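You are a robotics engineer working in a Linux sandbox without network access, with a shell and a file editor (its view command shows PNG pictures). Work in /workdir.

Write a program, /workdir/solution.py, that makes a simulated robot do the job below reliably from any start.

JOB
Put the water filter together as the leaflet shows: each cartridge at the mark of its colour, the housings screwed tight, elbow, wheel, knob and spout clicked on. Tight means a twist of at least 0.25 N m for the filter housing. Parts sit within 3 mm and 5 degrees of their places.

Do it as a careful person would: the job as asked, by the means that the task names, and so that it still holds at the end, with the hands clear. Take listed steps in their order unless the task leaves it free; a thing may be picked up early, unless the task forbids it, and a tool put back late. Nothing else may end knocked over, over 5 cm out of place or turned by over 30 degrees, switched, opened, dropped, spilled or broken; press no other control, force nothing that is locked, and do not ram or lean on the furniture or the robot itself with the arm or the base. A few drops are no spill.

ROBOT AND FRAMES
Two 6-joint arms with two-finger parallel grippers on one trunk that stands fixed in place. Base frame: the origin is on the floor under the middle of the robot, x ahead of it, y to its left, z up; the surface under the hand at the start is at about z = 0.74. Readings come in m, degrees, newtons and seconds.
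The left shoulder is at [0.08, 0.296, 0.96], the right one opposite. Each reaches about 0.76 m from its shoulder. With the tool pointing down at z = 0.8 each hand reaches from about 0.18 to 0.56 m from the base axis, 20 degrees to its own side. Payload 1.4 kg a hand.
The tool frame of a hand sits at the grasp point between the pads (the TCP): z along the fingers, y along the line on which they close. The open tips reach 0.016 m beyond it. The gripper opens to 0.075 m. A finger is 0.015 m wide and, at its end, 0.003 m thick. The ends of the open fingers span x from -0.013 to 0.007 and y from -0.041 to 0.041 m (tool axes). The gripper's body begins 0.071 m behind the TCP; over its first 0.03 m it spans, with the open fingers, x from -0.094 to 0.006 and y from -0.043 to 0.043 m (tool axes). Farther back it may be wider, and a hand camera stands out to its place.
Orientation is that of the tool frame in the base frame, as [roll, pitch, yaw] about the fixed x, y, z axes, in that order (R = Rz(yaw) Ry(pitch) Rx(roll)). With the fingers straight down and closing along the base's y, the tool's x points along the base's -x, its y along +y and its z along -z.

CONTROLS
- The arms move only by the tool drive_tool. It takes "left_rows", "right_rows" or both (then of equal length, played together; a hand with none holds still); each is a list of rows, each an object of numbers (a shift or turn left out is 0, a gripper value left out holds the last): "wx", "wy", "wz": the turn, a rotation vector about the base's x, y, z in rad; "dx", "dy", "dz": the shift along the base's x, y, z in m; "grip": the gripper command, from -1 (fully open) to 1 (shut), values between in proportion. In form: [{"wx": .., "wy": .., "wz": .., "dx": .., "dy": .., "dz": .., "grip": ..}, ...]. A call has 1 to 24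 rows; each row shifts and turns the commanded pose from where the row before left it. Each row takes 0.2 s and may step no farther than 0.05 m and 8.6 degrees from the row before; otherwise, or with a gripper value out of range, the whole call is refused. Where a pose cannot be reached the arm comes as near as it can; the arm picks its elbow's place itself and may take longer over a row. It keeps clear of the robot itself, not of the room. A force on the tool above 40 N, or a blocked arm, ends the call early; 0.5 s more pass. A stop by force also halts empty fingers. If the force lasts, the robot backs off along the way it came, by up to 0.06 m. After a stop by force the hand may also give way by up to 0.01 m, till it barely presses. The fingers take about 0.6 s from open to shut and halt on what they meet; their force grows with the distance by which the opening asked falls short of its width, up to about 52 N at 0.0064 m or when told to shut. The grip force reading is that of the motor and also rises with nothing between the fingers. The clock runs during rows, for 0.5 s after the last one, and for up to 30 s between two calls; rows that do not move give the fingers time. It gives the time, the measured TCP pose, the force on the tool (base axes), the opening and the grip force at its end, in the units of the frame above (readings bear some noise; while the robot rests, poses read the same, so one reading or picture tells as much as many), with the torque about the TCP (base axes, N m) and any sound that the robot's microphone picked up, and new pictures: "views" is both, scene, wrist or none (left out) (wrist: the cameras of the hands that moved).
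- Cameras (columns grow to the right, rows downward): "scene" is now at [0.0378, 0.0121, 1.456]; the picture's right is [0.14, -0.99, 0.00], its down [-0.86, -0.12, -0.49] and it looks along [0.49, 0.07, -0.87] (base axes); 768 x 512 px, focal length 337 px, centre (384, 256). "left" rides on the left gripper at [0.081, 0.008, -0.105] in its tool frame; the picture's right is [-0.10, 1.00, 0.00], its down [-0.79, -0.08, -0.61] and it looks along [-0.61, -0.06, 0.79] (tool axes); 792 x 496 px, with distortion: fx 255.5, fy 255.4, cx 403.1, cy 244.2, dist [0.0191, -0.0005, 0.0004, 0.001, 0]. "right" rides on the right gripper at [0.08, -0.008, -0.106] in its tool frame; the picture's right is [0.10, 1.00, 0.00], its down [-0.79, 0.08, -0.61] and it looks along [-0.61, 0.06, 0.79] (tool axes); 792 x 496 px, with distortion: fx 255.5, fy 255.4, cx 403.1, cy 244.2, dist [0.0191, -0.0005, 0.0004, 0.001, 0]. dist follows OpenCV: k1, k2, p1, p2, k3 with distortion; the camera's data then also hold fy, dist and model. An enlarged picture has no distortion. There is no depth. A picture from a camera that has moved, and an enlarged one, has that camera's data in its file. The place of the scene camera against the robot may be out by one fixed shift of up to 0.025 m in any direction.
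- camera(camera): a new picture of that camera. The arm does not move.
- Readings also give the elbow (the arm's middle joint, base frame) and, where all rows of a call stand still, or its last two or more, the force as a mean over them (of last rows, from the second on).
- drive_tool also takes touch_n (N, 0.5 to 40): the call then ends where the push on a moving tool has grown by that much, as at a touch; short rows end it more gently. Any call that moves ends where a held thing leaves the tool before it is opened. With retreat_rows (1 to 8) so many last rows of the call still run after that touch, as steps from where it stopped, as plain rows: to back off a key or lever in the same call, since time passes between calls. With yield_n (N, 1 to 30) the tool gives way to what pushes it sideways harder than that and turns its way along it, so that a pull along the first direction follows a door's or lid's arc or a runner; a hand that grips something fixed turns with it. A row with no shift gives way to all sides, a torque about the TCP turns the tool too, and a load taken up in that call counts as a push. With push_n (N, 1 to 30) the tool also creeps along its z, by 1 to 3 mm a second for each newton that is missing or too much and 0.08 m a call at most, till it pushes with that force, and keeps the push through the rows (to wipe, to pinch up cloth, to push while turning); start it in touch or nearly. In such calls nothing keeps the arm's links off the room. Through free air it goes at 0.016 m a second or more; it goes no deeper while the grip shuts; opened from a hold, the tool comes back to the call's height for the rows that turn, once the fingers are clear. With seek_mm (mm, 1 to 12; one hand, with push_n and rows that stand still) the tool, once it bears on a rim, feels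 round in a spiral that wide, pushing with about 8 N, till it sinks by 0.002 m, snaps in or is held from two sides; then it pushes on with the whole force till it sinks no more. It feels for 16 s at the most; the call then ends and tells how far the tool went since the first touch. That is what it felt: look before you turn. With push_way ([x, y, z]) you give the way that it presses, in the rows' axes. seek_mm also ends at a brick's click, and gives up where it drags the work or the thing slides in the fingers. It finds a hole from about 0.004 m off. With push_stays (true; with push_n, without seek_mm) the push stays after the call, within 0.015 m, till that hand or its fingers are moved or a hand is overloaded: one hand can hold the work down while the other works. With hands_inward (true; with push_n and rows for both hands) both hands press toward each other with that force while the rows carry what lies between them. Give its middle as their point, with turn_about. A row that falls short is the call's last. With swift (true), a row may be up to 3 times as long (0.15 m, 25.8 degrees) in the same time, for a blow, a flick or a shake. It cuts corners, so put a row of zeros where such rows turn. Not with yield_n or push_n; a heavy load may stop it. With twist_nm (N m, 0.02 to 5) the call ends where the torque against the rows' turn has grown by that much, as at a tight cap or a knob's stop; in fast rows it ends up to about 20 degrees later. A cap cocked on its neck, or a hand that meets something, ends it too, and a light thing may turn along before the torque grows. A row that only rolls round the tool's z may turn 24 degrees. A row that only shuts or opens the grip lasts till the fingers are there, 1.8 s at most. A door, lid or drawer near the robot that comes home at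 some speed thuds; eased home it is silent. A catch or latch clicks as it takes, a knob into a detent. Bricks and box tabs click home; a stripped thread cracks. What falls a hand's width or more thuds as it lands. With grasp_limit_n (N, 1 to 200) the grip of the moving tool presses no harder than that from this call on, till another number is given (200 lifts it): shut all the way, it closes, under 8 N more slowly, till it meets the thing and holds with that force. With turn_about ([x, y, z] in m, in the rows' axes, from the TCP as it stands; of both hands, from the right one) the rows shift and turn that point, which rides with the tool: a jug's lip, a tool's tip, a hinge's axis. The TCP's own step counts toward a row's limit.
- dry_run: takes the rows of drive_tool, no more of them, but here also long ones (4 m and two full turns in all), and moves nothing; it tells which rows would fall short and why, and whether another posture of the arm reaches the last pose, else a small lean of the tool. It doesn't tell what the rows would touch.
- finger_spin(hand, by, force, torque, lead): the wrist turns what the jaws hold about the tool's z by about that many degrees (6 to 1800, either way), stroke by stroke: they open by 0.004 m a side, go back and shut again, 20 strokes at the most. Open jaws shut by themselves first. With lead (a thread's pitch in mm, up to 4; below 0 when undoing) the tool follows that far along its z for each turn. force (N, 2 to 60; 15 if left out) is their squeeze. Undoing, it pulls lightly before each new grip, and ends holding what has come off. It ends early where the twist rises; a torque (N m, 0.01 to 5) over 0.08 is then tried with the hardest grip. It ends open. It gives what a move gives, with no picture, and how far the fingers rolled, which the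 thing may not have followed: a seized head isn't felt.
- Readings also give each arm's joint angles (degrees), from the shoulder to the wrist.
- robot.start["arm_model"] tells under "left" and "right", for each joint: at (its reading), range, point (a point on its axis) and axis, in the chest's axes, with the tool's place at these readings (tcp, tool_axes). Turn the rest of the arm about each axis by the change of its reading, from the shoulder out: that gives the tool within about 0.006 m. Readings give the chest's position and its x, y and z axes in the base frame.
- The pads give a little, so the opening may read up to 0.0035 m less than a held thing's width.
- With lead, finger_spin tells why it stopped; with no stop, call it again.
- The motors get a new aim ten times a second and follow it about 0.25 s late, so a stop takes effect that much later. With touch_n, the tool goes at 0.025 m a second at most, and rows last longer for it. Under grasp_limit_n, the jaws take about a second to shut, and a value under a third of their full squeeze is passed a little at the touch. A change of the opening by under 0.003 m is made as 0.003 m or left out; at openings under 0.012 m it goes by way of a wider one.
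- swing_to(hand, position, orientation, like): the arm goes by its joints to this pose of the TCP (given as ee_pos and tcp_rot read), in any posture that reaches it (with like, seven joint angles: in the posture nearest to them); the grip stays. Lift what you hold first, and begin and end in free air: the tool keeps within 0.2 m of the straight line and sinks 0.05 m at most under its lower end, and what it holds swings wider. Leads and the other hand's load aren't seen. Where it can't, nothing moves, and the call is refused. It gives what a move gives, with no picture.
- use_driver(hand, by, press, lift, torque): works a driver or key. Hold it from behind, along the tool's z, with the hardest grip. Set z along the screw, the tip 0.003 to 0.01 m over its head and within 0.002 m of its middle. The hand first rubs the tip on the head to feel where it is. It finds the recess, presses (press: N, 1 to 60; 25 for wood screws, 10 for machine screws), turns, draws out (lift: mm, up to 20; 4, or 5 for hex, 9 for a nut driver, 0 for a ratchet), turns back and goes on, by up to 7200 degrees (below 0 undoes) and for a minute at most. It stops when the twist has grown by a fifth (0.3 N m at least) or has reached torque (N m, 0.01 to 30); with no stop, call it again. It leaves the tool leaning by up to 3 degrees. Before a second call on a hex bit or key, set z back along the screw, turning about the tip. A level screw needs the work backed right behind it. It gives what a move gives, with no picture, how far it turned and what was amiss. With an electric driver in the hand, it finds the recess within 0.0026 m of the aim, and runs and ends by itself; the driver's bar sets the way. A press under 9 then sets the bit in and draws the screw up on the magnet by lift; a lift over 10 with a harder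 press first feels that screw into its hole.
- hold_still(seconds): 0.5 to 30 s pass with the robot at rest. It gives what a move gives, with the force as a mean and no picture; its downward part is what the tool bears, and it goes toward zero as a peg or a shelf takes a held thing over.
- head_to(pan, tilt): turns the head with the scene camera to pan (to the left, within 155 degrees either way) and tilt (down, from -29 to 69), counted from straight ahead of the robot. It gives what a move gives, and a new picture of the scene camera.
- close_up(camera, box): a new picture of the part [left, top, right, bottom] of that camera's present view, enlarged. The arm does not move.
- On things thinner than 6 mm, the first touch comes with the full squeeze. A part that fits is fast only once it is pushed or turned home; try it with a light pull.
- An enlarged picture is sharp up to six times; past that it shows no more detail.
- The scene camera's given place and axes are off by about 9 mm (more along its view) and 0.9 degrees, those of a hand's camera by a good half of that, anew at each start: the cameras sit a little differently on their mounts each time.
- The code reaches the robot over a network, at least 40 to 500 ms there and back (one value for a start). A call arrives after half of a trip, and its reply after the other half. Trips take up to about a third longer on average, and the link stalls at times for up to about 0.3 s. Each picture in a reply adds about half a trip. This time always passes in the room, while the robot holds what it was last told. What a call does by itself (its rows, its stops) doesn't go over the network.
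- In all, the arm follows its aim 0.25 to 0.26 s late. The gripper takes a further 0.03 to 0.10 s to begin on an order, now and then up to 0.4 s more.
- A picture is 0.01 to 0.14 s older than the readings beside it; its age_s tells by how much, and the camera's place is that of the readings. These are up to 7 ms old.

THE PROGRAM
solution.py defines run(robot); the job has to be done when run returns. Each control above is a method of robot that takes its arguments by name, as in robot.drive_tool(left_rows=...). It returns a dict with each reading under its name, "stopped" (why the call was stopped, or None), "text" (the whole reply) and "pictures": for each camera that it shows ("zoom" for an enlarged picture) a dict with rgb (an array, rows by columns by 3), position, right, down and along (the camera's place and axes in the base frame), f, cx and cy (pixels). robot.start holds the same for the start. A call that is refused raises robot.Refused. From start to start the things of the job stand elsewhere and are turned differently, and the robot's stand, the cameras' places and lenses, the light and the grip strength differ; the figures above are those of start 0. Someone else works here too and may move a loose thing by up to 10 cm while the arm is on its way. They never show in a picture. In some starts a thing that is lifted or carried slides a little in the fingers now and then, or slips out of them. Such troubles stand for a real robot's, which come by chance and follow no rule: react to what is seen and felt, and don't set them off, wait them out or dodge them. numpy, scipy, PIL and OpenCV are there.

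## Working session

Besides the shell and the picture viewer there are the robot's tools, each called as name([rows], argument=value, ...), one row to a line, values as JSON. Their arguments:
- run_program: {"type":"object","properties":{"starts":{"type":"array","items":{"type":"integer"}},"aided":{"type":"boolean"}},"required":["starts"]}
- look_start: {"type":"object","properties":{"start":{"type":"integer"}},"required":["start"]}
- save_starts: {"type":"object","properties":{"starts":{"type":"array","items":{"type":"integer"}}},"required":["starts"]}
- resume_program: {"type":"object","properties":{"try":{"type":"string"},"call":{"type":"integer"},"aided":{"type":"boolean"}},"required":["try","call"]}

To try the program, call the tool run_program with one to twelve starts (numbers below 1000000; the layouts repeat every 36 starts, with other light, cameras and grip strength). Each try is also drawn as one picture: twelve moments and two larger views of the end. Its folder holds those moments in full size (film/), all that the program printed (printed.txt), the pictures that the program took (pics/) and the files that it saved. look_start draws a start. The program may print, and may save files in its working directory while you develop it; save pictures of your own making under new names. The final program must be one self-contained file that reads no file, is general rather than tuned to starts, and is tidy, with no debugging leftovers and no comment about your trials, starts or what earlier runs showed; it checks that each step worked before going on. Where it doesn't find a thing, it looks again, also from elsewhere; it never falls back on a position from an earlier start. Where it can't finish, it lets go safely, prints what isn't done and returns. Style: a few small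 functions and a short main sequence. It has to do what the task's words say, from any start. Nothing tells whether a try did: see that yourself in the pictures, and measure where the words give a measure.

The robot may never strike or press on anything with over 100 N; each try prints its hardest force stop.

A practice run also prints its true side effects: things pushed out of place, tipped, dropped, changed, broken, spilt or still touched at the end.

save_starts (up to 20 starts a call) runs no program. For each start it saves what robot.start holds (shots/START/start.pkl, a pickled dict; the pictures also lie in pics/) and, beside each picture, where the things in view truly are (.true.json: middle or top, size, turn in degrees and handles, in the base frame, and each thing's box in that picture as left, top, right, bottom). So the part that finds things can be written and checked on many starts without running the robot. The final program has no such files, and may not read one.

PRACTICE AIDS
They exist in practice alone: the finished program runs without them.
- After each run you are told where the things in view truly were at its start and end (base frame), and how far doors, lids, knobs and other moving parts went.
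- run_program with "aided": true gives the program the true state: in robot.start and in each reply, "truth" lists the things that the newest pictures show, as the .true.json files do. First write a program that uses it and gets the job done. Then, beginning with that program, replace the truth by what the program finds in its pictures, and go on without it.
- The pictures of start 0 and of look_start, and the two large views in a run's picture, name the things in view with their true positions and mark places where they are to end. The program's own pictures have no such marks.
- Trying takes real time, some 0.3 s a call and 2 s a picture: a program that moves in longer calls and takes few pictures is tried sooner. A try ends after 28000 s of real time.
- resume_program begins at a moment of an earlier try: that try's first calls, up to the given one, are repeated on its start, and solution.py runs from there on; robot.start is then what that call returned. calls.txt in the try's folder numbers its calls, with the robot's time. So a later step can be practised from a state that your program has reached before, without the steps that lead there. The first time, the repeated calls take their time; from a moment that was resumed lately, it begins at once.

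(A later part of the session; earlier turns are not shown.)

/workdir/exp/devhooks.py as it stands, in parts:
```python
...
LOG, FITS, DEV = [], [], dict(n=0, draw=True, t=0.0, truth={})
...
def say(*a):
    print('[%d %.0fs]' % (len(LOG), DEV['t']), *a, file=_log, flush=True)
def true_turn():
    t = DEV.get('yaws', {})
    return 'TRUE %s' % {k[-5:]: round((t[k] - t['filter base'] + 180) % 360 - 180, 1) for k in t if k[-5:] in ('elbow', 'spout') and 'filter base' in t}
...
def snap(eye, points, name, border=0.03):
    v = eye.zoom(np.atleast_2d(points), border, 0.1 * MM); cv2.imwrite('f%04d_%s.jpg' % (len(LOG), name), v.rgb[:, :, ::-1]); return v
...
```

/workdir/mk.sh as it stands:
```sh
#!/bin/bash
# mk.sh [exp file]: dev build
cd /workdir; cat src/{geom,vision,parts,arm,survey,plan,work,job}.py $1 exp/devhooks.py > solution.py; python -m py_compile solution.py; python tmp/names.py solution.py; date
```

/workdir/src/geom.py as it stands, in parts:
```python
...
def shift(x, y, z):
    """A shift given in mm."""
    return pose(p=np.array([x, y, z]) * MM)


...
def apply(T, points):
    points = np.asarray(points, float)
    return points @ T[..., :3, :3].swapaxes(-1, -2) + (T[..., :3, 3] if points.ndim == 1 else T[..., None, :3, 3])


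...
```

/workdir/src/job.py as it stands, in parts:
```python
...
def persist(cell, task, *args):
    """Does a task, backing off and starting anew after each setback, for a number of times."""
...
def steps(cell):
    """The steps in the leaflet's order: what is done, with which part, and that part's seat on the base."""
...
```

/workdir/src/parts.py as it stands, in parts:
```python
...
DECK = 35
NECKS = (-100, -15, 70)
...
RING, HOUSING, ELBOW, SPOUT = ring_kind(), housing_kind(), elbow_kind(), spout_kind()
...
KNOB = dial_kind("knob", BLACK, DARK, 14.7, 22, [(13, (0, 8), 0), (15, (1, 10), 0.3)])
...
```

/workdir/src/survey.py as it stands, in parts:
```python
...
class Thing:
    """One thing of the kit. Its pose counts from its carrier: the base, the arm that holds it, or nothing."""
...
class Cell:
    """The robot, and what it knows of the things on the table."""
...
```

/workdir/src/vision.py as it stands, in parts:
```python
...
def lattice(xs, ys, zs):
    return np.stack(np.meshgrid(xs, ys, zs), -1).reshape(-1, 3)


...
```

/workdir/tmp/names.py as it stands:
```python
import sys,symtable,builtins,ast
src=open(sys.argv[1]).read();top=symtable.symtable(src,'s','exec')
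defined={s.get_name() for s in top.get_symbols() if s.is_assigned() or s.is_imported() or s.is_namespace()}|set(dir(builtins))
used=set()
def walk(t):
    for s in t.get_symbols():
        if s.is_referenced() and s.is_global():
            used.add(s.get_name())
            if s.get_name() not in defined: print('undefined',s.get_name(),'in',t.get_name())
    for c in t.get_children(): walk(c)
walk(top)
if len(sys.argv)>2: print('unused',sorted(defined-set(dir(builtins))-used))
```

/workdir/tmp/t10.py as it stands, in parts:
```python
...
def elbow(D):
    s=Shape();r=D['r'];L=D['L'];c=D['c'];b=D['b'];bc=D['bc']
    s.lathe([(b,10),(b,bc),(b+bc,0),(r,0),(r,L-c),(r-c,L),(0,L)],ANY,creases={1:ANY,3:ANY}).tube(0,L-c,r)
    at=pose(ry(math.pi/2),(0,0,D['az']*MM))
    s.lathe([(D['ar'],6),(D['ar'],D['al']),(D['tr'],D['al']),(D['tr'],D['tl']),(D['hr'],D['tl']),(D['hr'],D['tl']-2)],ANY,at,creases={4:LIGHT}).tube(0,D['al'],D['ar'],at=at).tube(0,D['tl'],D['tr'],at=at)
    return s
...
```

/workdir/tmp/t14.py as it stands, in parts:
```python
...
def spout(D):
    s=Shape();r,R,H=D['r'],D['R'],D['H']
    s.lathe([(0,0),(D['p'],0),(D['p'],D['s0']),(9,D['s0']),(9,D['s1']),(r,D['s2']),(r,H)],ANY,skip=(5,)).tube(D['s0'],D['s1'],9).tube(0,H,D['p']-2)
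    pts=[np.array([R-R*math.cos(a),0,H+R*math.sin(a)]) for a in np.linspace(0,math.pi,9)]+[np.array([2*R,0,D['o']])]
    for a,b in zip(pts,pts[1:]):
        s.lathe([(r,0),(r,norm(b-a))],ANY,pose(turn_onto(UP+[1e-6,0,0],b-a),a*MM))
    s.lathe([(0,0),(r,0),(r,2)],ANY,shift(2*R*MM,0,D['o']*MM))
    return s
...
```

```bash
cd /workdir && sleep 45; cat /tmp/bash_jobs.1000/4ea8498c45c6/stdout; sort -n tmp/o1.txt tmp/o2.txt
```

```text
0 [0.54 0.16] -102 spout: l h-19 l58>h-27 l60 S l h18 l75 @80 -105 P r h78 l68 @54 L3 22s
1 [0.59 0.12] 99 spout: l h-51 l69>h39 l72 P l h-6 l60 @54 L3 8s
2 [0.53 0.14] -84 spout: r h-9 l58>h-9 l60 S r h81 l75 @80 -105 P r h66 l75 @54 L3 20s
3 [ 0.53 -0.05] -90 spout: r h-20 l57>h-0 l60 S r h60 l60 @80 -122 S r h13 l45 @80 -14 P r h-105 l-30 @54 L3 25s
4 [0.49 0.16] -93 spout: r h-9 l57>h-3 l60 S r h87 l75 @80 -108 S r h54 l60 @80 -27 P r h57 l75 @54 L3 21s
5 [ 0.59 -0.  ] -75 spout: r h-21 l73>h0 l72 S r h45 l75 @80 -60 P r h60 l85 @88 L3 40s
6 [0.57 0.01] 85 spout: r h-39 l57>h40 l60 P l h-20 l60 @54 L3 8s
7 [ 0.56 -0.02] 87 spout: r h-15 l70>h57 l72 P l h-18 l60 @54 L3 11s
8 [0.45 0.11] -91 spout: r h-3 l74>h-16 l72 S r h59 l45 @80 -45 P r h-76 l-30 @54 L3 61s
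9 [0.55 0.12] 74 spout: r h31 l72>h60 l-20 l h60 l-24>h29 l68 S l h-31 l60 @0 45 P l h-1 l60 @54 L3 59s
10 [0.48 0.14] -103 spout: l h-9 l73>h-28 l72 S r h62 l45 @80 -60 P r h77 l68 @54 L3 65s
11 [0.58 0.12] -88 spout: r h-43 l58>h-13 l60 S r h77 l75 @80 -105 P r h62 l75 @54 L3 15s
12 [ 0.59 -0.03] -97 spout: r h-8 l59>h-22 l60 S r h53 l60 @80 -90 P r h53 l75 @54 L3 44s
13 [0.53 0.1 ] -101 spout: r h-16 l59>h-26 l60 S l h4 l75 @80 -90 P r h79 l68 @54 L3 57s
14 [0.55 0.04] -96 spout: r h-31 l58>h-21 l60 S r h69 l60 @80 -105 P r h-96 l-30 @54 L3 14s
15 [0.58 0.1 ] -80 spout: r h-4 l74>h-5 l72 S r h40 l75 @80 -45 P r h70 l75 @54 L3 45s
16 [0.51 0.04] -90 spout: r h-13 l73>h-15 l72 S r h45 l60 @80 -60 P r h-90 l-30 @54 L3 54s
17 [ 0.63 -0.01] -81 spout: r h-4 l58>h-6 l60 S r h54 l75 @80 -105 P r h69 l72 @88 L3 8s
18 [0.57 0.11] -101 spout: r h-30 l58>h-26 l60 S r h79 l75 @80 -105 P r h79 l68 @54 L3 51s
19 [ 0.51 -0.06] -86 spout: r h-26 l59>h-11 l60 S r h49 l60 @80 -90 P r h-101 l-30 @54 L3 39s
20 [0.49 0.09] -90 spout: r h-19 l59>h-15 l60 S r h75 l60 @80 -90 P r h-90 l-30 @54 L3 65s
21 [0.55 0.16] -94 spout: l h-47 l58>h-19 l60 S r h86 l75 @80 -105 P r h71 l72 @88 L3 16s
22 [0.5  0.05] -89 spout: r h-17 l58>h-14 l60 S r h76 l60 @80 -105 P r h-89 l-30 @54 L3 19s
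23 [0.48 0.04] -84 spout: r h31 l74>h-9 l72 S l h-24 l75 @80 -45 P r h-84 l-30 @54 L3 51s
24 [0.51 0.12] -90 spout: r h-2 l73>h-15 l72 S r h60 l60 @80 -60 P r h90 l68 @54 L3 59s
25 [0.52 0.13] -83 spout: l h-42 l58>h-8 l60 S r h82 l75 @80 -105 P r h82 l72 @88 L3 19s
26 [0.59 0.1 ] -91 spout: r h21 l73>h-16 l72 S r h59 l75 @80 -60 P r h59 l75 @54 L3 38s
27 [0.56 0.12] 97 spout: r h-8 l71>h52 l72 S l h-23 l60 @0 30 P l h-8 l60 @54 L3 51s
28 [0.55 0.1 ] -90 spout: r h19 l73>h-15 l72 S r h60 l60 @80 -60 P r h60 l75 @54 L3 22s
29 [ 0.47 -0.01] 77 spout: r h-28 l70>h47 l72 P l h-13 l60 @54 L3 13s
30 [0.49 0.14] -90 spout: r h-12 l58>h-15 l60 S r h75 l60 @80 -105 P r h60 l75 @54 L3 6s
31 [0.56 0.16] -97 spout: r h-17 l58>h-22 l60 S r h83 l75 @80 -105 P r h53 l75 @54 L3 15s
32 [0.62 0.05] 84 spout: r h9 l72>h-60 l-20 l h-60 l-24>h39 l68 S l h-36 l60 @0 45 P l h-6 l60 @54 L3 18s
33 [0.61 0.03] 87 spout: r h-13 l69>h42 l72 P l h-18 l60 @54 L3 6s
34 [0.49 0.08] -87 spout: r h5 l73>h-12 l72 S l h-12 l75 @80 -60 P r h-87 l-30 @54 L3 18s
35 [ 0.55 -0.05] -89 spout: r h-19 l59>h-14 l60 S r h46 l60 @80 -90 P r h-104 l-30 @54 L3 48s
0 [0.54 0.16] -102 spout: l h-19 l58>h-27 l60 S l h18 l75 @80 -105 P r h78 l68 @54 L3 22s
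1 [0.59 0.12] 99 spout: l h-51 l69>h39 l72 P l h-6 l60 @54 L3 8s
2 [0.53 0.14] -84 spout: r h-9 l58>h-9 l60 S r h81 l75 @80 -105 P r h66 l75 @54 L3 20s
3 [ 0.53 -0.05] -90 spout: r h-20 l57>h-0 l60 S r h60 l60 @80 -122 S r h13 l45 @80 -14 P r h-105 l-30 @54 L3 25s
4 [0.49 0.16] -93 spout: r h-9 l57>h-3 l60 S r h87 l75 @80 -108 S r h54 l60 @80 -27 P r h57 l75 @54 L3 21s
5 [ 0.59 -0.  ] -75 spout: r h-21 l73>h0 l72 S r h45 l75 @80 -60 P r h60 l85 @88 L3 40s
6 [0.57 0.01] 85 spout: r h-39 l57>h40 l60 P l h-20 l60 @54 L3 8s
7 [ 0.56 -0.02] 87 spout: r h-15 l70>h57 l72 P l h-18 l60 @54 L3 11s
8 [0.45 0.11] -91 spout: r h-3 l74>h-16 l72 S r h59 l45 @80 -45 P r h-76 l-30 @54 L3 61s
9 [0.55 0.12] 74 spout: r h31 l72>h60 l-20 l h60 l-24>h29 l68 S l h-31 l60 @0 45 P l h-1 l60 @54 L3 59s
10 [0.48 0.14] -103 spout: l h-9 l73>h-28 l72 S r h62 l45 @80 -60 P r h77 l68 @54 L3 65s
11 [0.58 0.12] -88 spout: r h-43 l58>h-13 l60 S r h77 l75 @80 -105 P r h62 l75 @54 L3 15s
12 [ 0.59 -0.03] -97 spout: r h-8 l59>h-22 l60 S r h53 l60 @80 -90 P r h53 l75 @54 L3 44s
13 [0.53 0.1 ] -101 spout: r h-16 l59>h-26 l60 S l h4 l75 @80 -90 P r h79 l68 @54 L3 57s
14 [0.55 0.04] -96 spout: r h-31 l58>h-21 l60 S r h69 l60 @80 -105 P r h-96 l-30 @54 L3 14s
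15 [0.58 0.1 ] -80 spout: r h-4 l74>h-5 l72 S r h40 l75 @80 -45 P r h70 l75 @54 L3 45s
16 [0.51 0.04] -90 spout: r h-13 l73>h-15 l72 S r h45 l60 @80 -60 P r h-90 l-30 @54 L3 54s
17 [ 0.63 -0.01] -81 spout: r h-4 l58>h-6 l60 S r h54 l75 @80 -105 P r h69 l72 @88 L3 8s
18 [0.57 0.11] -101 spout: r h-30 l58>h-26 l60 S r h79 l75 @80 -105 P r h79 l68 @54 L3 51s
19 [ 0.51 -0.06] -86 spout: r h-26 l59>h-11 l60 S r h49 l60 @80 -90 P r h-101 l-30 @54 L3 39s
20 [0.49 0.09] -90 spout: r h-19 l59>h-15 l60 S r h75 l60 @80 -90 P r h-90 l-30 @54 L3 65s
21 [0.55 0.16] -94 spout: l h-47 l58>h-19 l60 S r h86 l75 @80 -105 P r h71 l72 @88 L3 16s
22 [0.5  0.05] -89 spout: r h-17 l58>h-14 l60 S r h76 l60 @80 -105 P r h-89 l-30 @54 L3 19s
23 [0.48 0.04] -84 spout: r h31 l74>h-9 l72 S l h-24 l75 @80 -45 P r h-84 l-30 @54 L3 51s
24 [0.51 0.12] -90 spout: r h-2 l73>h-15 l72 S r h60 l60 @80 -60 P r h90 l68 @54 L3 59s
25 [0.52 0.13] -83 spout: l h-42 l58>h-8 l60 S r h82 l75 @80 -105 P r h82 l72 @88 L3 19s
26 [0.59 0.1 ] -91 spout: r h21 l73>h-16 l72 S r h59 l75 @80 -60 P r h59 l75 @54 L3 38s
27 [0.56 0.12] 97 spout: r h-8 l71>h52 l72 S l h-23 l60 @0 30 P l h-8 l60 @54 L3 51s
28 [0.55 0.1 ] -90 spout: r h19 l73>h-15 l72 S r h60 l60 @80 -60 P r h60 l75 @54 L3 22s
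29 [ 0.47 -0.01] 77 spout: r h-28 l70>h47 l72 P l h-13 l60 @54 L3 13s
30 [0.49 0.14] -90 spout: r h-12 l58>h-15 l60 S r h75 l60 @80 -105 P r h60 l75 @54 L3 6s
31 [0.56 0.16] -97 spout: r h-17 l58>h-22 l60 S r h83 l75 @80 -105 P r h53 l75 @54 L3 15s
32 [0.62 0.05] 84 spout: r h9 l72>h-60 l-20 l h-60 l-24>h39 l68 S l h-36 l60 @0 45 P l h-6 l60 @54 L3 18s
33 [0.61 0.03] 87 spout: r h-13 l69>h42 l72 P l h-18 l60 @54 L3 6s
34 [0.49 0.08] -87 spout: r h5 l73>h-12 l72 S l h-12 l75 @80 -60 P r h-87 l-30 @54 L3 18s
35 [ 0.55 -0.05] -89 spout: r h-19 l59>h-14 l60 S r h46 l60 @80 -90 P r h-104 l-30 @54 L3 48s
```

```bash
cd /workdir && cat > exp/tail.py <<'E'


def run(robot):
    cell = Cell(robot)
    DEV['draw'] = False
    for arm in cell.arms:
        persist(cell, calibrate, arm)
    persist(cell, survey, cell)
    DEV['draw'] = True
    plan = steps(cell)
    for kind, seat in [(HOUSING, shift(x, 0, DECK + 4)) for x in NECKS] + [(KNOB, shift(160, -28, DECK))]:
        ghost = Thing(cell, kind)
        ghost.local, ghost.carrier, ghost.fast = seat, cell.base, True
        cell.things.append(ghost)
    for i in (9, 12):
        say('=== STEP', i, plan[i][1].kind.name)
        try:
            persist(cell, mount, *plan[i])
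        except Setback as trouble:
            print(f"Stopped: {trouble}.")
    persist(cell, stand_back, cell)
    snap(cell.head, apply(cell.base.X, lattice((-.2, .2), (-.06, .06), (0, .2))), 'end')
    print(cell.elbow.fast, cell.spout.fast, true_turn(), 'setbacks', DEV.get('setbacks', 0))
    pickle.dump(([(t.local, t.carrier is not None) for t in cell.things], cell.head.mount), open('tail.pkl', 'wb'))
E
./mk.sh exp/tail.py
```

```text
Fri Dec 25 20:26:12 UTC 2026
```

run_program(starts=[257,260,269,273,277,261,279,284,255,256,266,275], aided=true)

```text
start 257: the program ran to its end; ended at 582 s after 495 calls; force stops 0; side effects: none; picture: runs/031_start257/film.png
truly, at the start (base frame, m): filter base middle [0.591, -0.002, 0.769], turned -75.0 degrees; sealing ring middle [0.407, 0.125, 0.756], turned -92.0 degrees; sediment cartridge middle [0.698, 0.33, 0.785], turned -166.0 degrees; sealing ring middle [0.404, 0.035, 0.756], turned -92.0 degrees; carbon cartridge middle [0.688, 0.443, 0.785], turned -141.0 degrees; sealing ring middle [0.4, -0.055, 0.756], turned -92.0 degrees; mineral cartridge middle [0.478, 0.399, 0.785], turned -86.0 degrees; filter housing middle [0.542, -0.295, 0.8], turned -87.0 degrees; filter housing middle [0.38, -0.418, 0.768], turned -161.0 degrees; filter housing middle [0.51, -0.431, 0.768], turned -70.0 degrees; inlet elbow middle [0.65, 0.269, 0.749], turned -35.0 degrees; month wheel middle [0.436, 0.317, 0.746], turned 10.0 degrees; flow knob middle [0.397, -0.254, 0.751], turned -50.0 degrees; swan neck spout middle [0.646, -0.32, 0.829], turned -36.0 degrees; seal rest middle [0.404, 0.035, 0.747], turned -92.0 degrees; spout block middle [0.671, -0.286, 0.757], turned -126.0 degrees
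truly, at the end (base frame, m): filter base middle [0.591, -0.002, 0.769], turned -75.0 degrees; sealing ring middle [0.407, 0.125, 0.756], turned -92.0 degrees; sediment cartridge middle [0.698, 0.33, 0.785], turned -166.0 degrees; sealing ring middle [0.404, 0.035, 0.756], turned -92.0 degrees; carbon cartridge middle [0.688, 0.443, 0.785], turned -141.0 degrees; sealing ring middle [0.4, -0.055, 0.756], turned -92.0 degrees; mineral cartridge middle [0.478, 0.399, 0.785], turned -86.0 degrees; filter housing middle [0.542, -0.295, 0.8], turned -87.0 degrees; filter housing middle [0.38, -0.418, 0.768], turned -161.0 degrees; filter housing middle [0.51, -0.431, 0.768], turned -70.0 degrees; inlet elbow middle [0.65, 0.269, 0.749], turned -35.0 degrees; month wheel middle [0.436, 0.317, 0.746], turned 10.0 degrees; flow knob middle [0.397, -0.254, 0.751], turned -50.0 degrees; swan neck spout middle [0.62, -0.161, 0.86], turned -71.0 degrees
Stopped: the elbow is out of reach.
Stopped: no hand gets at the spout.
False False TRUE {'elbow': 40.0, 'spout': 4.0} setbacks 14

start 260: the program did not end by itself; ended at 118 s after 98 calls; force stops 0; side effects: none; picture: runs/031_start260/film.png
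truly, at the start (base frame, m): filter base middle [0.454, 0.112, 0.769], turned -91.0 degrees; sealing ring middle [0.288, 0.146, 0.756], turned -87.0 degrees; sediment cartridge middle [0.528, 0.389, 0.785], turned 20.0 degrees; sealing ring middle [0.293, 0.056, 0.756], turned -87.0 degrees; carbon cartridge middle [0.51, 0.452, 0.785], turned -101.0 degrees; sealing ring middle [0.299, -0.034, 0.756], turned -87.0 degrees; mineral cartridge middle [0.337, 0.492, 0.785], turned -54.0 degrees; filter housing middle [0.33, -0.175, 0.768], turned -80.0 degrees; filter housing middle [0.343, -0.363, 0.768], turned -125.0 degrees; filter housing middle [0.504, -0.213, 0.768], turned 103.0 degrees; inlet elbow middle [0.4, 0.496, 0.749], turned -6.0 degrees; month wheel middle [0.304, 0.309, 0.746], turned -1.0 degrees; flow knob middle [0.26, -0.175, 0.751], turned 91.0 degrees; swan neck spout middle [0.626, -0.181, 0.829], turned -33.0 degrees; seal rest middle [0.293, 0.056, 0.747], turned -87.0 degrees; water filter leaflet middle [0.742, 0.185, 0.873], turned -89.0 degrees
truly, at the end (base frame, m): filter base middle [0.454, 0.112, 0.769], turned -91.0 degrees; sealing ring middle [0.288, 0.146, 0.756], turned -87.0 degrees; sediment cartridge middle [0.528, 0.389, 0.785], turned 20.0 degrees; sealing ring middle [0.293, 0.056, 0.756], turned -87.0 degrees; carbon cartridge middle [0.51, 0.452, 0.785], turned -101.0 degrees; sealing ring middle [0.299, -0.034, 0.756], turned -87.0 degrees; mineral cartridge middle [0.337, 0.492, 0.785], turned -54.0 degrees; filter housing middle [0.33, -0.175, 0.768], turned -80.0 degrees; filter housing middle [0.343, -0.363, 0.768], turned -125.0 degrees; filter housing middle [0.504, -0.213, 0.768], turned 103.0 degrees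; inlet elbow middle [0.4, 0.496, 0.749], turned -6.0 degrees; month wheel middle [0.304, 0.309, 0.746], turned -1.0 degrees; flow knob middle [0.26, -0.175, 0.751], turned 91.0 degrees; swan neck spout middle [0.626, -0.181, 0.829], turned -33.0 degrees

start 269: the program ran to its end; ended at 621 s after 514 calls; force stops 0; side effects: none; picture: runs/031_start269/film.png
truly, at the start (base frame, m): filter base middle [0.63, -0.011, 0.769], turned -81.0 degrees; sealing ring middle [0.444, 0.073, 0.756], turned -100.0 degrees; sediment cartridge middle [0.634, 0.27, 0.785], turned -59.0 degrees; sealing ring middle [0.428, -0.016, 0.756], turned -100.0 degrees; carbon cartridge middle [0.713, 0.322, 0.785], turned -177.0 degrees; sealing ring middle [0.412, -0.105, 0.756], turned -100.0 degrees; mineral cartridge middle [0.416, 0.316, 0.785], turned 138.0 degrees; filter housing middle [0.466, -0.293, 0.768], turned 100.0 degrees; filter housing middle [0.398, -0.443, 0.768], turned -67.0 degrees; filter housing middle [0.67, -0.472, 0.768], turned 48.0 degrees; inlet elbow middle [0.544, 0.326, 0.749], turned 108.0 degrees; month wheel middle [0.433, 0.195, 0.746], turned -147.0 degrees; flow knob middle [0.362, -0.3, 0.751], turned -29.0 degrees; swan neck spout middle [0.676, -0.339, 0.829], turned 26.0 degrees; seal rest middle [0.428, -0.016, 0.747], turned -100.0 degrees; spout block middle [0.658, -0.301, 0.757], turned -64.0 degrees
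truly, at the end (base frame, m): filter base middle [0.63, -0.011, 0.769], turned -81.0 degrees; sealing ring middle [0.444, 0.073, 0.756], turned -100.0 degrees; sediment cartridge middle [0.634, 0.27, 0.785], turned -59.0 degrees; sealing ring middle [0.428, -0.016, 0.756], turned -100.0 degrees; carbon cartridge middle [0.713, 0.322, 0.785], turned -177.0 degrees; sealing ring middle [0.412, -0.105, 0.756], turned -100.0 degrees; mineral cartridge middle [0.416, 0.316, 0.785], turned 138.0 degrees; filter housing middle [0.466, -0.293, 0.768], turned 100.0 degrees; filter housing middle [0.398, -0.443, 0.768], turned -67.0 degrees; filter housing middle [0.67, -0.472, 0.768], turned 48.0 degrees; inlet elbow middle [0.544, 0.326, 0.749], turned 108.0 degrees; month wheel middle [0.433, 0.195, 0.746], turned -147.0 degrees; flow knob middle [0.362, -0.3, 0.751], turned -29.0 degrees; swan neck spout middle [0.645, -0.174, 0.86], turned -75.0 degrees
Stopped: the elbow is out of reach.
Stopped: no hand gets at the spout.
False False TRUE {'elbow': -171.0, 'spout': 6.0} setbacks 14

start 273: the program ran to its end; ended at 603 s after 337 calls; force stops 0; side effects: none; picture: runs/031_start273/film.png
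truly, at the start (base frame, m): filter base middle [0.545, 0.16, 0.769], turned -94.0 degrees; sealing ring middle [0.335, 0.26, 0.756], turned -65.0 degrees; sediment cartridge middle [0.586, 0.437, 0.785], turned 86.0 degrees; sealing ring middle [0.373, 0.179, 0.756], turned -65.0 degrees; carbon cartridge middle [0.673, 0.531, 0.785], turned -65.0 degrees; sealing ring middle [0.412, 0.098, 0.756], turned -65.0 degrees; mineral cartridge middle [0.356, 0.51, 0.785], turned -88.0 degrees; filter housing middle [0.345, -0.084, 0.768], turned -69.0 degrees; filter housing middle [0.276, -0.226, 0.768], turned -140.0 degrees; filter housing middle [0.542, -0.329, 0.768], turned -63.0 degrees; inlet elbow middle [0.517, 0.497, 0.749], turned -59.0 degrees; month wheel middle [0.388, 0.366, 0.746], turned 3.0 degrees; flow knob middle [0.265, -0.103, 0.751], turned 89.0 degrees; swan neck spout middle [0.497, -0.156, 0.829], turned -17.0 degrees; seal rest middle [0.373, 0.179, 0.747], turned -65.0 degrees; spout block middle [0.509, -0.115, 0.757], turned -107.0 degrees
truly, at the end (base frame, m): filter base middle [0.544, 0.16, 0.769], turned -94.0 degrees; sealing ring middle [0.335, 0.26, 0.756], turned -65.0 degrees; sediment cartridge middle [0.586, 0.437, 0.785], turned 86.0 degrees; sealing ring middle [0.373, 0.179, 0.756], turned -65.0 degrees; carbon cartridge middle [0.673, 0.531, 0.785], turned -65.0 degrees; sealing ring middle [0.412, 0.098, 0.756], turned -65.0 degrees; mineral cartridge middle [0.356, 0.51, 0.785], turned -88.0 degrees; filter housing middle [0.345, -0.084, 0.768], turned -69.0 degrees; filter housing middle [0.276, -0.226, 0.768], turned -140.0 degrees; filter housing middle [0.542, -0.329, 0.768], turned -63.0 degrees; inlet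 elbow middle [0.517, 0.497, 0.749], turned -59.0 degrees; month wheel middle [0.388, 0.366, 0.746], turned 3.0 degrees; flow knob middle [0.265, -0.103, 0.751], turned 89.0 degrees; swan neck spout middle [0.527, 0.002, 0.86], turned -96.0 degrees
Stopped: the elbow is out of reach.
False True TRUE {'elbow': 35.0, 'spout': -2.0} setbacks 7

start 277: the program ran to its end; ended at 392 s after 350 calls; force stops 0; side effects: none; picture: runs/031_start277/film.png
truly, at the start (base frame, m): filter base middle [0.517, 0.134, 0.769], turned -83.0 degrees; sealing ring middle [0.36, 0.268, 0.756], turned -105.0 degrees; sediment cartridge middle [0.611, 0.381, 0.785], turned -94.0 degrees; sealing ring middle [0.336, 0.181, 0.756], turned -105.0 degrees; carbon cartridge middle [0.531, 0.547, 0.785], turned -18.0 degrees; sealing ring middle [0.313, 0.094, 0.756], turned -105.0 degrees; mineral cartridge middle [0.468, 0.383, 0.785], turned -36.0 degrees; filter housing middle [0.455, -0.148, 0.768], turned 90.0 degrees; filter housing middle [0.309, -0.153, 0.768], turned 0.0 degrees; filter housing middle [0.366, -0.301, 0.768], turned -86.0 degrees; inlet elbow middle [0.47, 0.513, 0.749], turned 144.0 degrees; month wheel middle [0.382, 0.389, 0.746], turned -94.0 degrees; flow knob middle [0.368, -0.052, 0.751], turned -55.0 degrees; swan neck spout middle [0.55, -0.217, 0.829], turned -12.0 degrees; seal rest middle [0.336, 0.181, 0.747], turned -105.0 degrees; spout block middle [0.559, -0.176, 0.757], turned -102.0 degrees
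truly, at the end (base frame, m): filter base middle [0.517, 0.134, 0.769], turned -83.0 degrees; sealing ring middle [0.36, 0.268, 0.756], turned -105.0 degrees; sediment cartridge middle [0.611, 0.381, 0.785], turned -94.0 degrees; sealing ring middle [0.336, 0.181, 0.756], turned -105.0 degrees; carbon cartridge middle [0.531, 0.547, 0.785], turned -18.0 degrees; sealing ring middle [0.313, 0.094, 0.756], turned -105.0 degrees; mineral cartridge middle [0.468, 0.383, 0.785], turned -36.0 degrees; filter housing middle [0.455, -0.148, 0.768], turned 90.0 degrees; filter housing middle [0.309, -0.153, 0.768], turned 0.0 degrees; filter housing middle [0.366, -0.301, 0.768], turned -86.0 degrees; inlet elbow middle [0.47, 0.513, 0.749], turned 144.0 degrees; month wheel middle [0.382, 0.389, 0.746], turned -94.0 degrees; flow knob middle [0.368, -0.052, 0.751], turned -55.0 degrees; swan neck spout middle [0.55, -0.217, 0.829], turned -12.0 degrees
Stopped: the elbow is out of reach.
Stopped: the spout is out of reach.
False False TRUE {'elbow': -133.0, 'spout': 71.0} setbacks 14

start 261: the program ran to its end; ended at 430 s after 364 calls; force stops 0; side effects: none; picture: runs/031_start261/film.png
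truly, at the start (base frame, m): filter base middle [0.55, 0.118, 0.769], turned 74.0 degrees; sealing ring middle [0.361, 0.193, 0.756], turned -89.0 degrees; sediment cartridge middle [0.627, 0.376, 0.785], turned -123.0 degrees; sealing ring middle [0.363, 0.104, 0.756], turned -89.0 degrees; carbon cartridge middle [0.565, 0.435, 0.785], turned 1.0 degrees; sealing ring middle [0.365, 0.014, 0.756], turned -89.0 degrees; mineral cartridge middle [0.497, 0.545, 0.785], turned 140.0 degrees; filter housing middle [0.354, -0.13, 0.768], turned 105.0 degrees; filter housing middle [0.352, -0.283, 0.768], turned -72.0 degrees; filter housing middle [0.499, -0.268, 0.8], turned -96.0 degrees; inlet elbow middle [0.431, 0.464, 0.749], turned 160.0 degrees; month wheel middle [0.327, 0.319, 0.746], turned -59.0 degrees; flow knob middle [0.298, -0.003, 0.751], turned -2.0 degrees; swan neck spout middle [0.678, -0.205, 0.829], turned 31.0 degrees; seal rest middle [0.363, 0.104, 0.747], turned -89.0 degrees
truly, at the end (base frame, m): filter base middle [0.55, 0.118, 0.769], turned 74.0 degrees; sealing ring middle [0.361, 0.193, 0.756], turned -89.0 degrees; sediment cartridge middle [0.627, 0.376, 0.785], turned -123.0 degrees; sealing ring middle [0.363, 0.104, 0.756], turned -89.0 degrees; carbon cartridge middle [0.565, 0.435, 0.785], turned 1.0 degrees; sealing ring middle [0.365, 0.014, 0.756], turned -89.0 degrees; mineral cartridge middle [0.497, 0.545, 0.785], turned 140.0 degrees; filter housing middle [0.354, -0.13, 0.768], turned 105.0 degrees; filter housing middle [0.352, -0.283, 0.768], turned -72.0 degrees; filter housing middle [0.499, -0.268, 0.8], turned -96.0 degrees; inlet elbow middle [0.474, -0.045, 0.792], turned 74.0 degrees; month wheel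 middle [0.327, 0.319, 0.746], turned -59.0 degrees; flow knob middle [0.298, -0.003, 0.751], turned -2.0 degrees; swan neck spout middle [0.678, -0.205, 0.829], turned 31.0 degrees
Stopped: the spout is out of reach.
True False TRUE {'elbow': 0.0, 'spout': -43.0} setbacks 7

start 279: the program ran to its end; ended at 465 s after 275 calls; force stops 0; side effects: none; picture: runs/031_start279/film.png
truly, at the start (base frame, m): filter base middle [0.557, 0.121, 0.769], turned 97.0 degrees; sealing ring middle [0.366, 0.161, 0.756], turned -105.0 degrees; sediment cartridge middle [0.679, 0.411, 0.785], turned -112.0 degrees; sealing ring middle [0.342, 0.075, 0.756], turned -105.0 degrees; carbon cartridge middle [0.593, 0.497, 0.785], turned -44.0 degrees; sealing ring middle [0.319, -0.012, 0.756], turned -105.0 degrees; mineral cartridge middle [0.566, 0.372, 0.785], turned 134.0 degrees; filter housing middle [0.414, -0.186, 0.8], turned -111.0 degrees; filter housing middle [0.414, -0.321, 0.768], turned -18.0 degrees; filter housing middle [0.565, -0.31, 0.768], turned 132.0 degrees; inlet elbow middle [0.353, 0.43, 0.749], turned 174.0 degrees; month wheel middle [0.336, 0.289, 0.746], turned 148.0 degrees; flow knob middle [0.367, -0.109, 0.751], turned 55.0 degrees; swan neck spout middle [0.695, -0.187, 0.829], turned 7.0 degrees; seal rest middle [0.342, 0.075, 0.747], turned -105.0 degrees
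truly, at the end (base frame, m): filter base middle [0.557, 0.121, 0.769], turned 97.0 degrees; sealing ring middle [0.366, 0.161, 0.756], turned -105.0 degrees; sediment cartridge middle [0.679, 0.411, 0.785], turned -112.0 degrees; sealing ring middle [0.342, 0.075, 0.756], turned -105.0 degrees; carbon cartridge middle [0.593, 0.497, 0.785], turned -44.0 degrees; sealing ring middle [0.319, -0.012, 0.756], turned -105.0 degrees; mineral cartridge middle [0.566, 0.372, 0.785], turned 134.0 degrees; filter housing middle [0.414, -0.186, 0.8], turned -111.0 degrees; filter housing middle [0.414, -0.321, 0.768], turned -18.0 degrees; filter housing middle [0.565, -0.31, 0.768], turned 132.0 degrees; inlet elbow middle [0.55, -0.059, 0.792], turned 96.0 degrees; month wheel middle [0.336, 0.289, 0.746], turned 148.0 degrees; flow knob middle [0.367, -0.109, 0.751], turned 55.0 degrees; swan neck spout middle [0.546, 0.28, 0.86], turned 97.0 degrees
True True TRUE {'elbow': -1.0, 'spout': 0.0} setbacks 0

start 284: the program ran to its end; ended at 698 s after 420 calls; force stops 0; side effects: none; picture: runs/031_start284/film.png
truly, at the start (base frame, m): filter base middle [0.62, 0.054, 0.769], turned 84.0 degrees; sealing ring middle [0.469, 0.072, 0.756], turned -84.0 degrees; sediment cartridge middle [0.626, 0.365, 0.785], turned -110.0 degrees; sealing ring middle [0.478, -0.017, 0.756], turned -84.0 degrees; carbon cartridge middle [0.657, 0.471, 0.785], turned 108.0 degrees; sealing ring middle [0.487, -0.107, 0.756], turned -84.0 degrees; mineral cartridge middle [0.527, 0.335, 0.785], turned 100.0 degrees; filter housing middle [0.627, -0.212, 0.8], turned -77.0 degrees; filter housing middle [0.407, -0.329, 0.768], turned 169.0 degrees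; filter housing middle [0.525, -0.353, 0.768], turned 34.0 degrees; inlet elbow middle [0.491, 0.206, 0.749], turned 128.0 degrees; month wheel middle [0.481, 0.278, 0.746], turned -151.0 degrees; flow knob middle [0.336, -0.155, 0.751], turned -115.0 degrees; swan neck spout middle [0.73, -0.299, 0.829], turned 9.0 degrees; seal rest middle [0.478, -0.017, 0.747], turned -84.0 degrees
truly, at the end (base frame, m): filter base middle [0.621, 0.054, 0.769], turned 84.0 degrees; sealing ring middle [0.469, 0.072, 0.756], turned -84.0 degrees; sediment cartridge middle [0.626, 0.365, 0.785], turned -110.0 degrees; sealing ring middle [0.478, -0.017, 0.756], turned -84.0 degrees; carbon cartridge middle [0.657, 0.471, 0.785], turned 108.0 degrees; sealing ring middle [0.487, -0.107, 0.756], turned -84.0 degrees; mineral cartridge middle [0.527, 0.335, 0.785], turned 100.0 degrees; filter housing middle [0.627, -0.212, 0.8], turned -77.0 degrees; filter housing middle [0.407, -0.329, 0.768], turned 169.0 degrees; filter housing middle [0.525, -0.353, 0.768], turned 34.0 degrees; inlet elbow middle [0.575, -0.119, 0.792], turned 82.0 degrees; month wheel middle [0.481, 0.278, 0.746], turned -151.0 degrees; flow knob middle [0.336, -0.155, 0.751], turned -115.0 degrees; swan neck spout middle [0.645, 0.216, 0.86], turned 89.0 degrees
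True True TRUE {'elbow': -2.0, 'spout': 5.0} setbacks 0

start 255: the program did not end by itself; ended at 190 s after 155 calls; force stops 0; side effects: none; picture: runs/031_start255/film.png
truly, at the start (base frame, m): filter base middle [0.534, -0.054, 0.769], turned -90.0 degrees; sealing ring middle [0.321, 0.057, 0.756], turned -102.0 degrees; sediment cartridge middle [0.398, 0.162, 0.785], turned -159.0 degrees; sealing ring middle [0.303, -0.031, 0.756], turned -102.0 degrees; carbon cartridge middle [0.658, 0.319, 0.785], turned 18.0 degrees; sealing ring middle [0.285, -0.119, 0.756], turned -102.0 degrees; mineral cartridge middle [0.434, 0.369, 0.785], turned 78.0 degrees; filter housing middle [0.475, -0.373, 0.768], turned 94.0 degrees; filter housing middle [0.256, -0.481, 0.768], turned 69.0 degrees; filter housing middle [0.5, -0.515, 0.768], turned -9.0 degrees; inlet elbow middle [0.435, 0.301, 0.749], turned 80.0 degrees; month wheel middle [0.381, 0.269, 0.746], turned -148.0 degrees; flow knob middle [0.314, -0.235, 0.751], turned -50.0 degrees; swan neck spout middle [0.617, -0.413, 0.829], turned 25.0 degrees; seal rest middle [0.303, -0.031, 0.747], turned -102.0 degrees; spout block middle [0.599, -0.374, 0.757], turned -65.0 degrees
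truly, at the end (base frame, m): filter base middle [0.534, -0.054, 0.769], turned -90.0 degrees; sealing ring middle [0.321, 0.057, 0.756], turned -102.0 degrees; sediment cartridge middle [0.398, 0.162, 0.785], turned -159.0 degrees; sealing ring middle [0.303, -0.031, 0.756], turned -102.0 degrees; carbon cartridge middle [0.658, 0.319, 0.785], turned 18.0 degrees; sealing ring middle [0.285, -0.119, 0.756], turned -102.0 degrees; mineral cartridge middle [0.434, 0.369, 0.785], turned 78.0 degrees; filter housing middle [0.475, -0.373, 0.768], turned 94.0 degrees; filter housing middle [0.256, -0.481, 0.768], turned 69.0 degrees; filter housing middle [0.5, -0.515, 0.768], turned -9.0 degrees; inlet elbow middle [0.435, 0.301, 0.749], turned 80.0 degrees; month wheel middle [0.381, 0.269, 0.746], turned -148.0 degrees; flow knob middle [0.314, -0.235, 0.751], turned -50.0 degrees; swan neck spout middle [0.617, -0.413, 0.829], turned 25.0 degrees

start 256: the program did not end by itself; ended at 144 s after 118 calls; force stops 0; side effects: none; picture: runs/031_start256/film.png
truly, at the start (base frame, m): filter base middle [0.487, 0.159, 0.769], turned -94.0 degrees; sealing ring middle [0.243, 0.209, 0.756], turned -92.0 degrees; sediment cartridge middle [0.466, 0.428, 0.785], turned -130.0 degrees; sealing ring middle [0.24, 0.119, 0.756], turned -92.0 degrees; carbon cartridge middle [0.364, 0.493, 0.785], turned 157.0 degrees; sealing ring middle [0.237, 0.029, 0.756], turned -92.0 degrees; mineral cartridge middle [0.366, 0.568, 0.785], turned -3.0 degrees; filter housing middle [0.368, -0.03, 0.8], turned -95.0 degrees; filter housing middle [0.271, -0.291, 0.768], turned -176.0 degrees; filter housing middle [0.275, -0.171, 0.768],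 turned 149.0 degrees; inlet elbow middle [0.35, 0.271, 0.749], turned -138.0 degrees; month wheel middle [0.324, 0.372, 0.746], turned -90.0 degrees; flow knob middle [0.293, -0.066, 0.751], turned -48.0 degrees; swan neck spout middle [0.547, -0.218, 0.829], turned 36.0 degrees; seal rest middle [0.24, 0.119, 0.747], turned -92.0 degrees; spout block middle [0.523, -0.184, 0.757], turned -54.0 degrees
truly, at the end (base frame, m): filter base middle [0.487, 0.159, 0.769], turned -94.0 degrees; sealing ring middle [0.243, 0.209, 0.756], turned -92.0 degrees; sediment cartridge middle [0.466, 0.428, 0.785], turned -130.0 degrees; sealing ring middle [0.24, 0.119, 0.756], turned -92.0 degrees; carbon cartridge middle [0.364, 0.493, 0.785], turned 157.0 degrees; sealing ring middle [0.237, 0.029, 0.756], turned -92.0 degrees; mineral cartridge middle [0.366, 0.568, 0.785], turned -3.0 degrees; filter housing middle [0.368, -0.03, 0.8], turned -95.0 degrees; filter housing middle [0.271, -0.291, 0.768], turned -176.0 degrees; filter housing middle [0.275, -0.171, 0.768], turned 149.0 degrees; inlet elbow middle [0.35, 0.271, 0.749], turned -138.0 degrees; month wheel middle [0.324, 0.372, 0.746], turned -90.0 degrees; flow knob middle [0.293, -0.066, 0.751], turned -48.0 degrees; swan neck spout middle [0.547, -0.218, 0.829], turned 36.0 degrees

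start 266: the program ran to its end; ended at 530 s after 334 calls; force stops 0; side effects: none; picture: runs/031_start266/film.png
truly, at the start (base frame, m): filter base middle [0.549, 0.043, 0.769], turned -96.0 degrees; sealing ring middle [0.372, 0.075, 0.756], turned -103.0 degrees; sediment cartridge middle [0.787, 0.171, 0.785], turned 37.0 degrees; sealing ring middle [0.352, -0.013, 0.756], turned -103.0 degrees; carbon cartridge middle [0.648, 0.344, 0.785], turned 33.0 degrees; sealing ring middle [0.332, -0.101, 0.756], turned -103.0 degrees; mineral cartridge middle [0.363, 0.373, 0.785], turned 62.0 degrees; filter housing middle [0.49, -0.253, 0.768], turned 140.0 degrees; filter housing middle [0.358, -0.393, 0.768], turned -61.0 degrees; filter housing middle [0.652, -0.456, 0.768], turned 79.0 degrees; inlet elbow middle [0.578, 0.337, 0.749], turned -17.0 degrees; month wheel middle [0.328, 0.196, 0.746], turned -31.0 degrees; flow knob middle [0.333, -0.199, 0.751], turned 71.0 degrees; swan neck spout middle [0.607, -0.326, 0.829], turned -1.0 degrees; seal rest middle [0.352, -0.013, 0.747], turned -103.0 degrees; spout block middle [0.607, -0.284, 0.757], turned -91.0 degrees
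truly, at the end (base frame, m): filter base middle [0.549, 0.043, 0.769], turned -96.0 degrees; sealing ring middle [0.372, 0.075, 0.756], turned -103.0 degrees; sediment cartridge middle [0.787, 0.171, 0.785], turned 37.0 degrees; sealing ring middle [0.352, -0.013, 0.756], turned -103.0 degrees; carbon cartridge middle [0.648, 0.344, 0.785], turned 33.0 degrees; sealing ring middle [0.332, -0.101, 0.756], turned -103.0 degrees; mineral cartridge middle [0.363, 0.373, 0.785], turned 62.0 degrees; filter housing middle [0.49, -0.253, 0.768], turned 140.0 degrees; filter housing middle [0.358, -0.393, 0.768], turned -61.0 degrees; filter housing middle [0.652, -0.456, 0.768], turned 79.0 degrees; inlet elbow middle [0.578, 0.337, 0.749], turned -17.0 degrees; month wheel middle [0.328, 0.196, 0.746], turned -31.0 degrees; flow knob middle [0.333, -0.199, 0.751], turned 71.0 degrees; swan neck spout middle [0.524, -0.116, 0.86], turned -96.0 degrees
Stopped: the elbow is out of reach.
False True TRUE {'elbow': 79.0, 'spout': 0.0} setbacks 7

start 275: the program ran to its end; ended at 498 s after 333 calls; force stops 0; side effects: none; picture: runs/031_start275/film.png
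truly, at the start (base frame, m): filter base middle [0.479, 0.04, 0.769], turned -84.0 degrees; sealing ring middle [0.276, 0.141, 0.756], turned -71.0 degrees; sediment cartridge middle [0.476, 0.353, 0.785], turned -179.0 degrees; sealing ring middle [0.306, 0.056, 0.756], turned -71.0 degrees; carbon cartridge middle [0.509, 0.462, 0.785], turned -133.0 degrees; sealing ring middle [0.336, -0.029, 0.756], turned -71.0 degrees; mineral cartridge middle [0.348, 0.392, 0.785], turned -76.0 degrees; filter housing middle [0.385, -0.259, 0.768], turned -9.0 degrees; filter housing middle [0.305, -0.401, 0.768], turned 120.0 degrees; filter housing middle [0.416, -0.426, 0.768], turned -79.0 degrees; inlet elbow middle [0.372, 0.29, 0.749], turned -45.0 degrees; month wheel middle [0.337, 0.233, 0.746], turned 178.0 degrees; flow knob middle [0.343, -0.112, 0.751], turned -10.0 degrees; swan neck spout middle [0.65, -0.186, 0.829], turned 1.0 degrees; seal rest middle [0.306, 0.056, 0.747], turned -71.0 degrees; spout block middle [0.648, -0.144, 0.757], turned -89.0 degrees
truly, at the end (base frame, m): filter base middle [0.479, 0.04, 0.769], turned -84.0 degrees; sealing ring middle [0.276, 0.141, 0.756], turned -71.0 degrees; sediment cartridge middle [0.476, 0.353, 0.785], turned -179.0 degrees; sealing ring middle [0.306, 0.056, 0.756], turned -71.0 degrees; carbon cartridge middle [0.509, 0.462, 0.785], turned -133.0 degrees; sealing ring middle [0.336, -0.029, 0.756], turned -71.0 degrees; mineral cartridge middle [0.348, 0.392, 0.785], turned -76.0 degrees; filter housing middle [0.385, -0.259, 0.768], turned -9.0 degrees; filter housing middle [0.305, -0.401, 0.768], turned 120.0 degrees; filter housing middle [0.416, -0.426, 0.768], turned -79.0 degrees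; inlet elbow middle [0.372, 0.29, 0.749], turned -45.0 degrees; month wheel middle [0.337, 0.233, 0.746], turned 178.0 degrees; flow knob middle [0.343, -0.112, 0.751], turned -10.0 degrees; swan neck spout middle [0.487, -0.12, 0.86], turned -83.0 degrees
Stopped: the elbow is out of reach.
False True TRUE {'elbow': 39.0, 'spout': 1.0} setbacks 7
```

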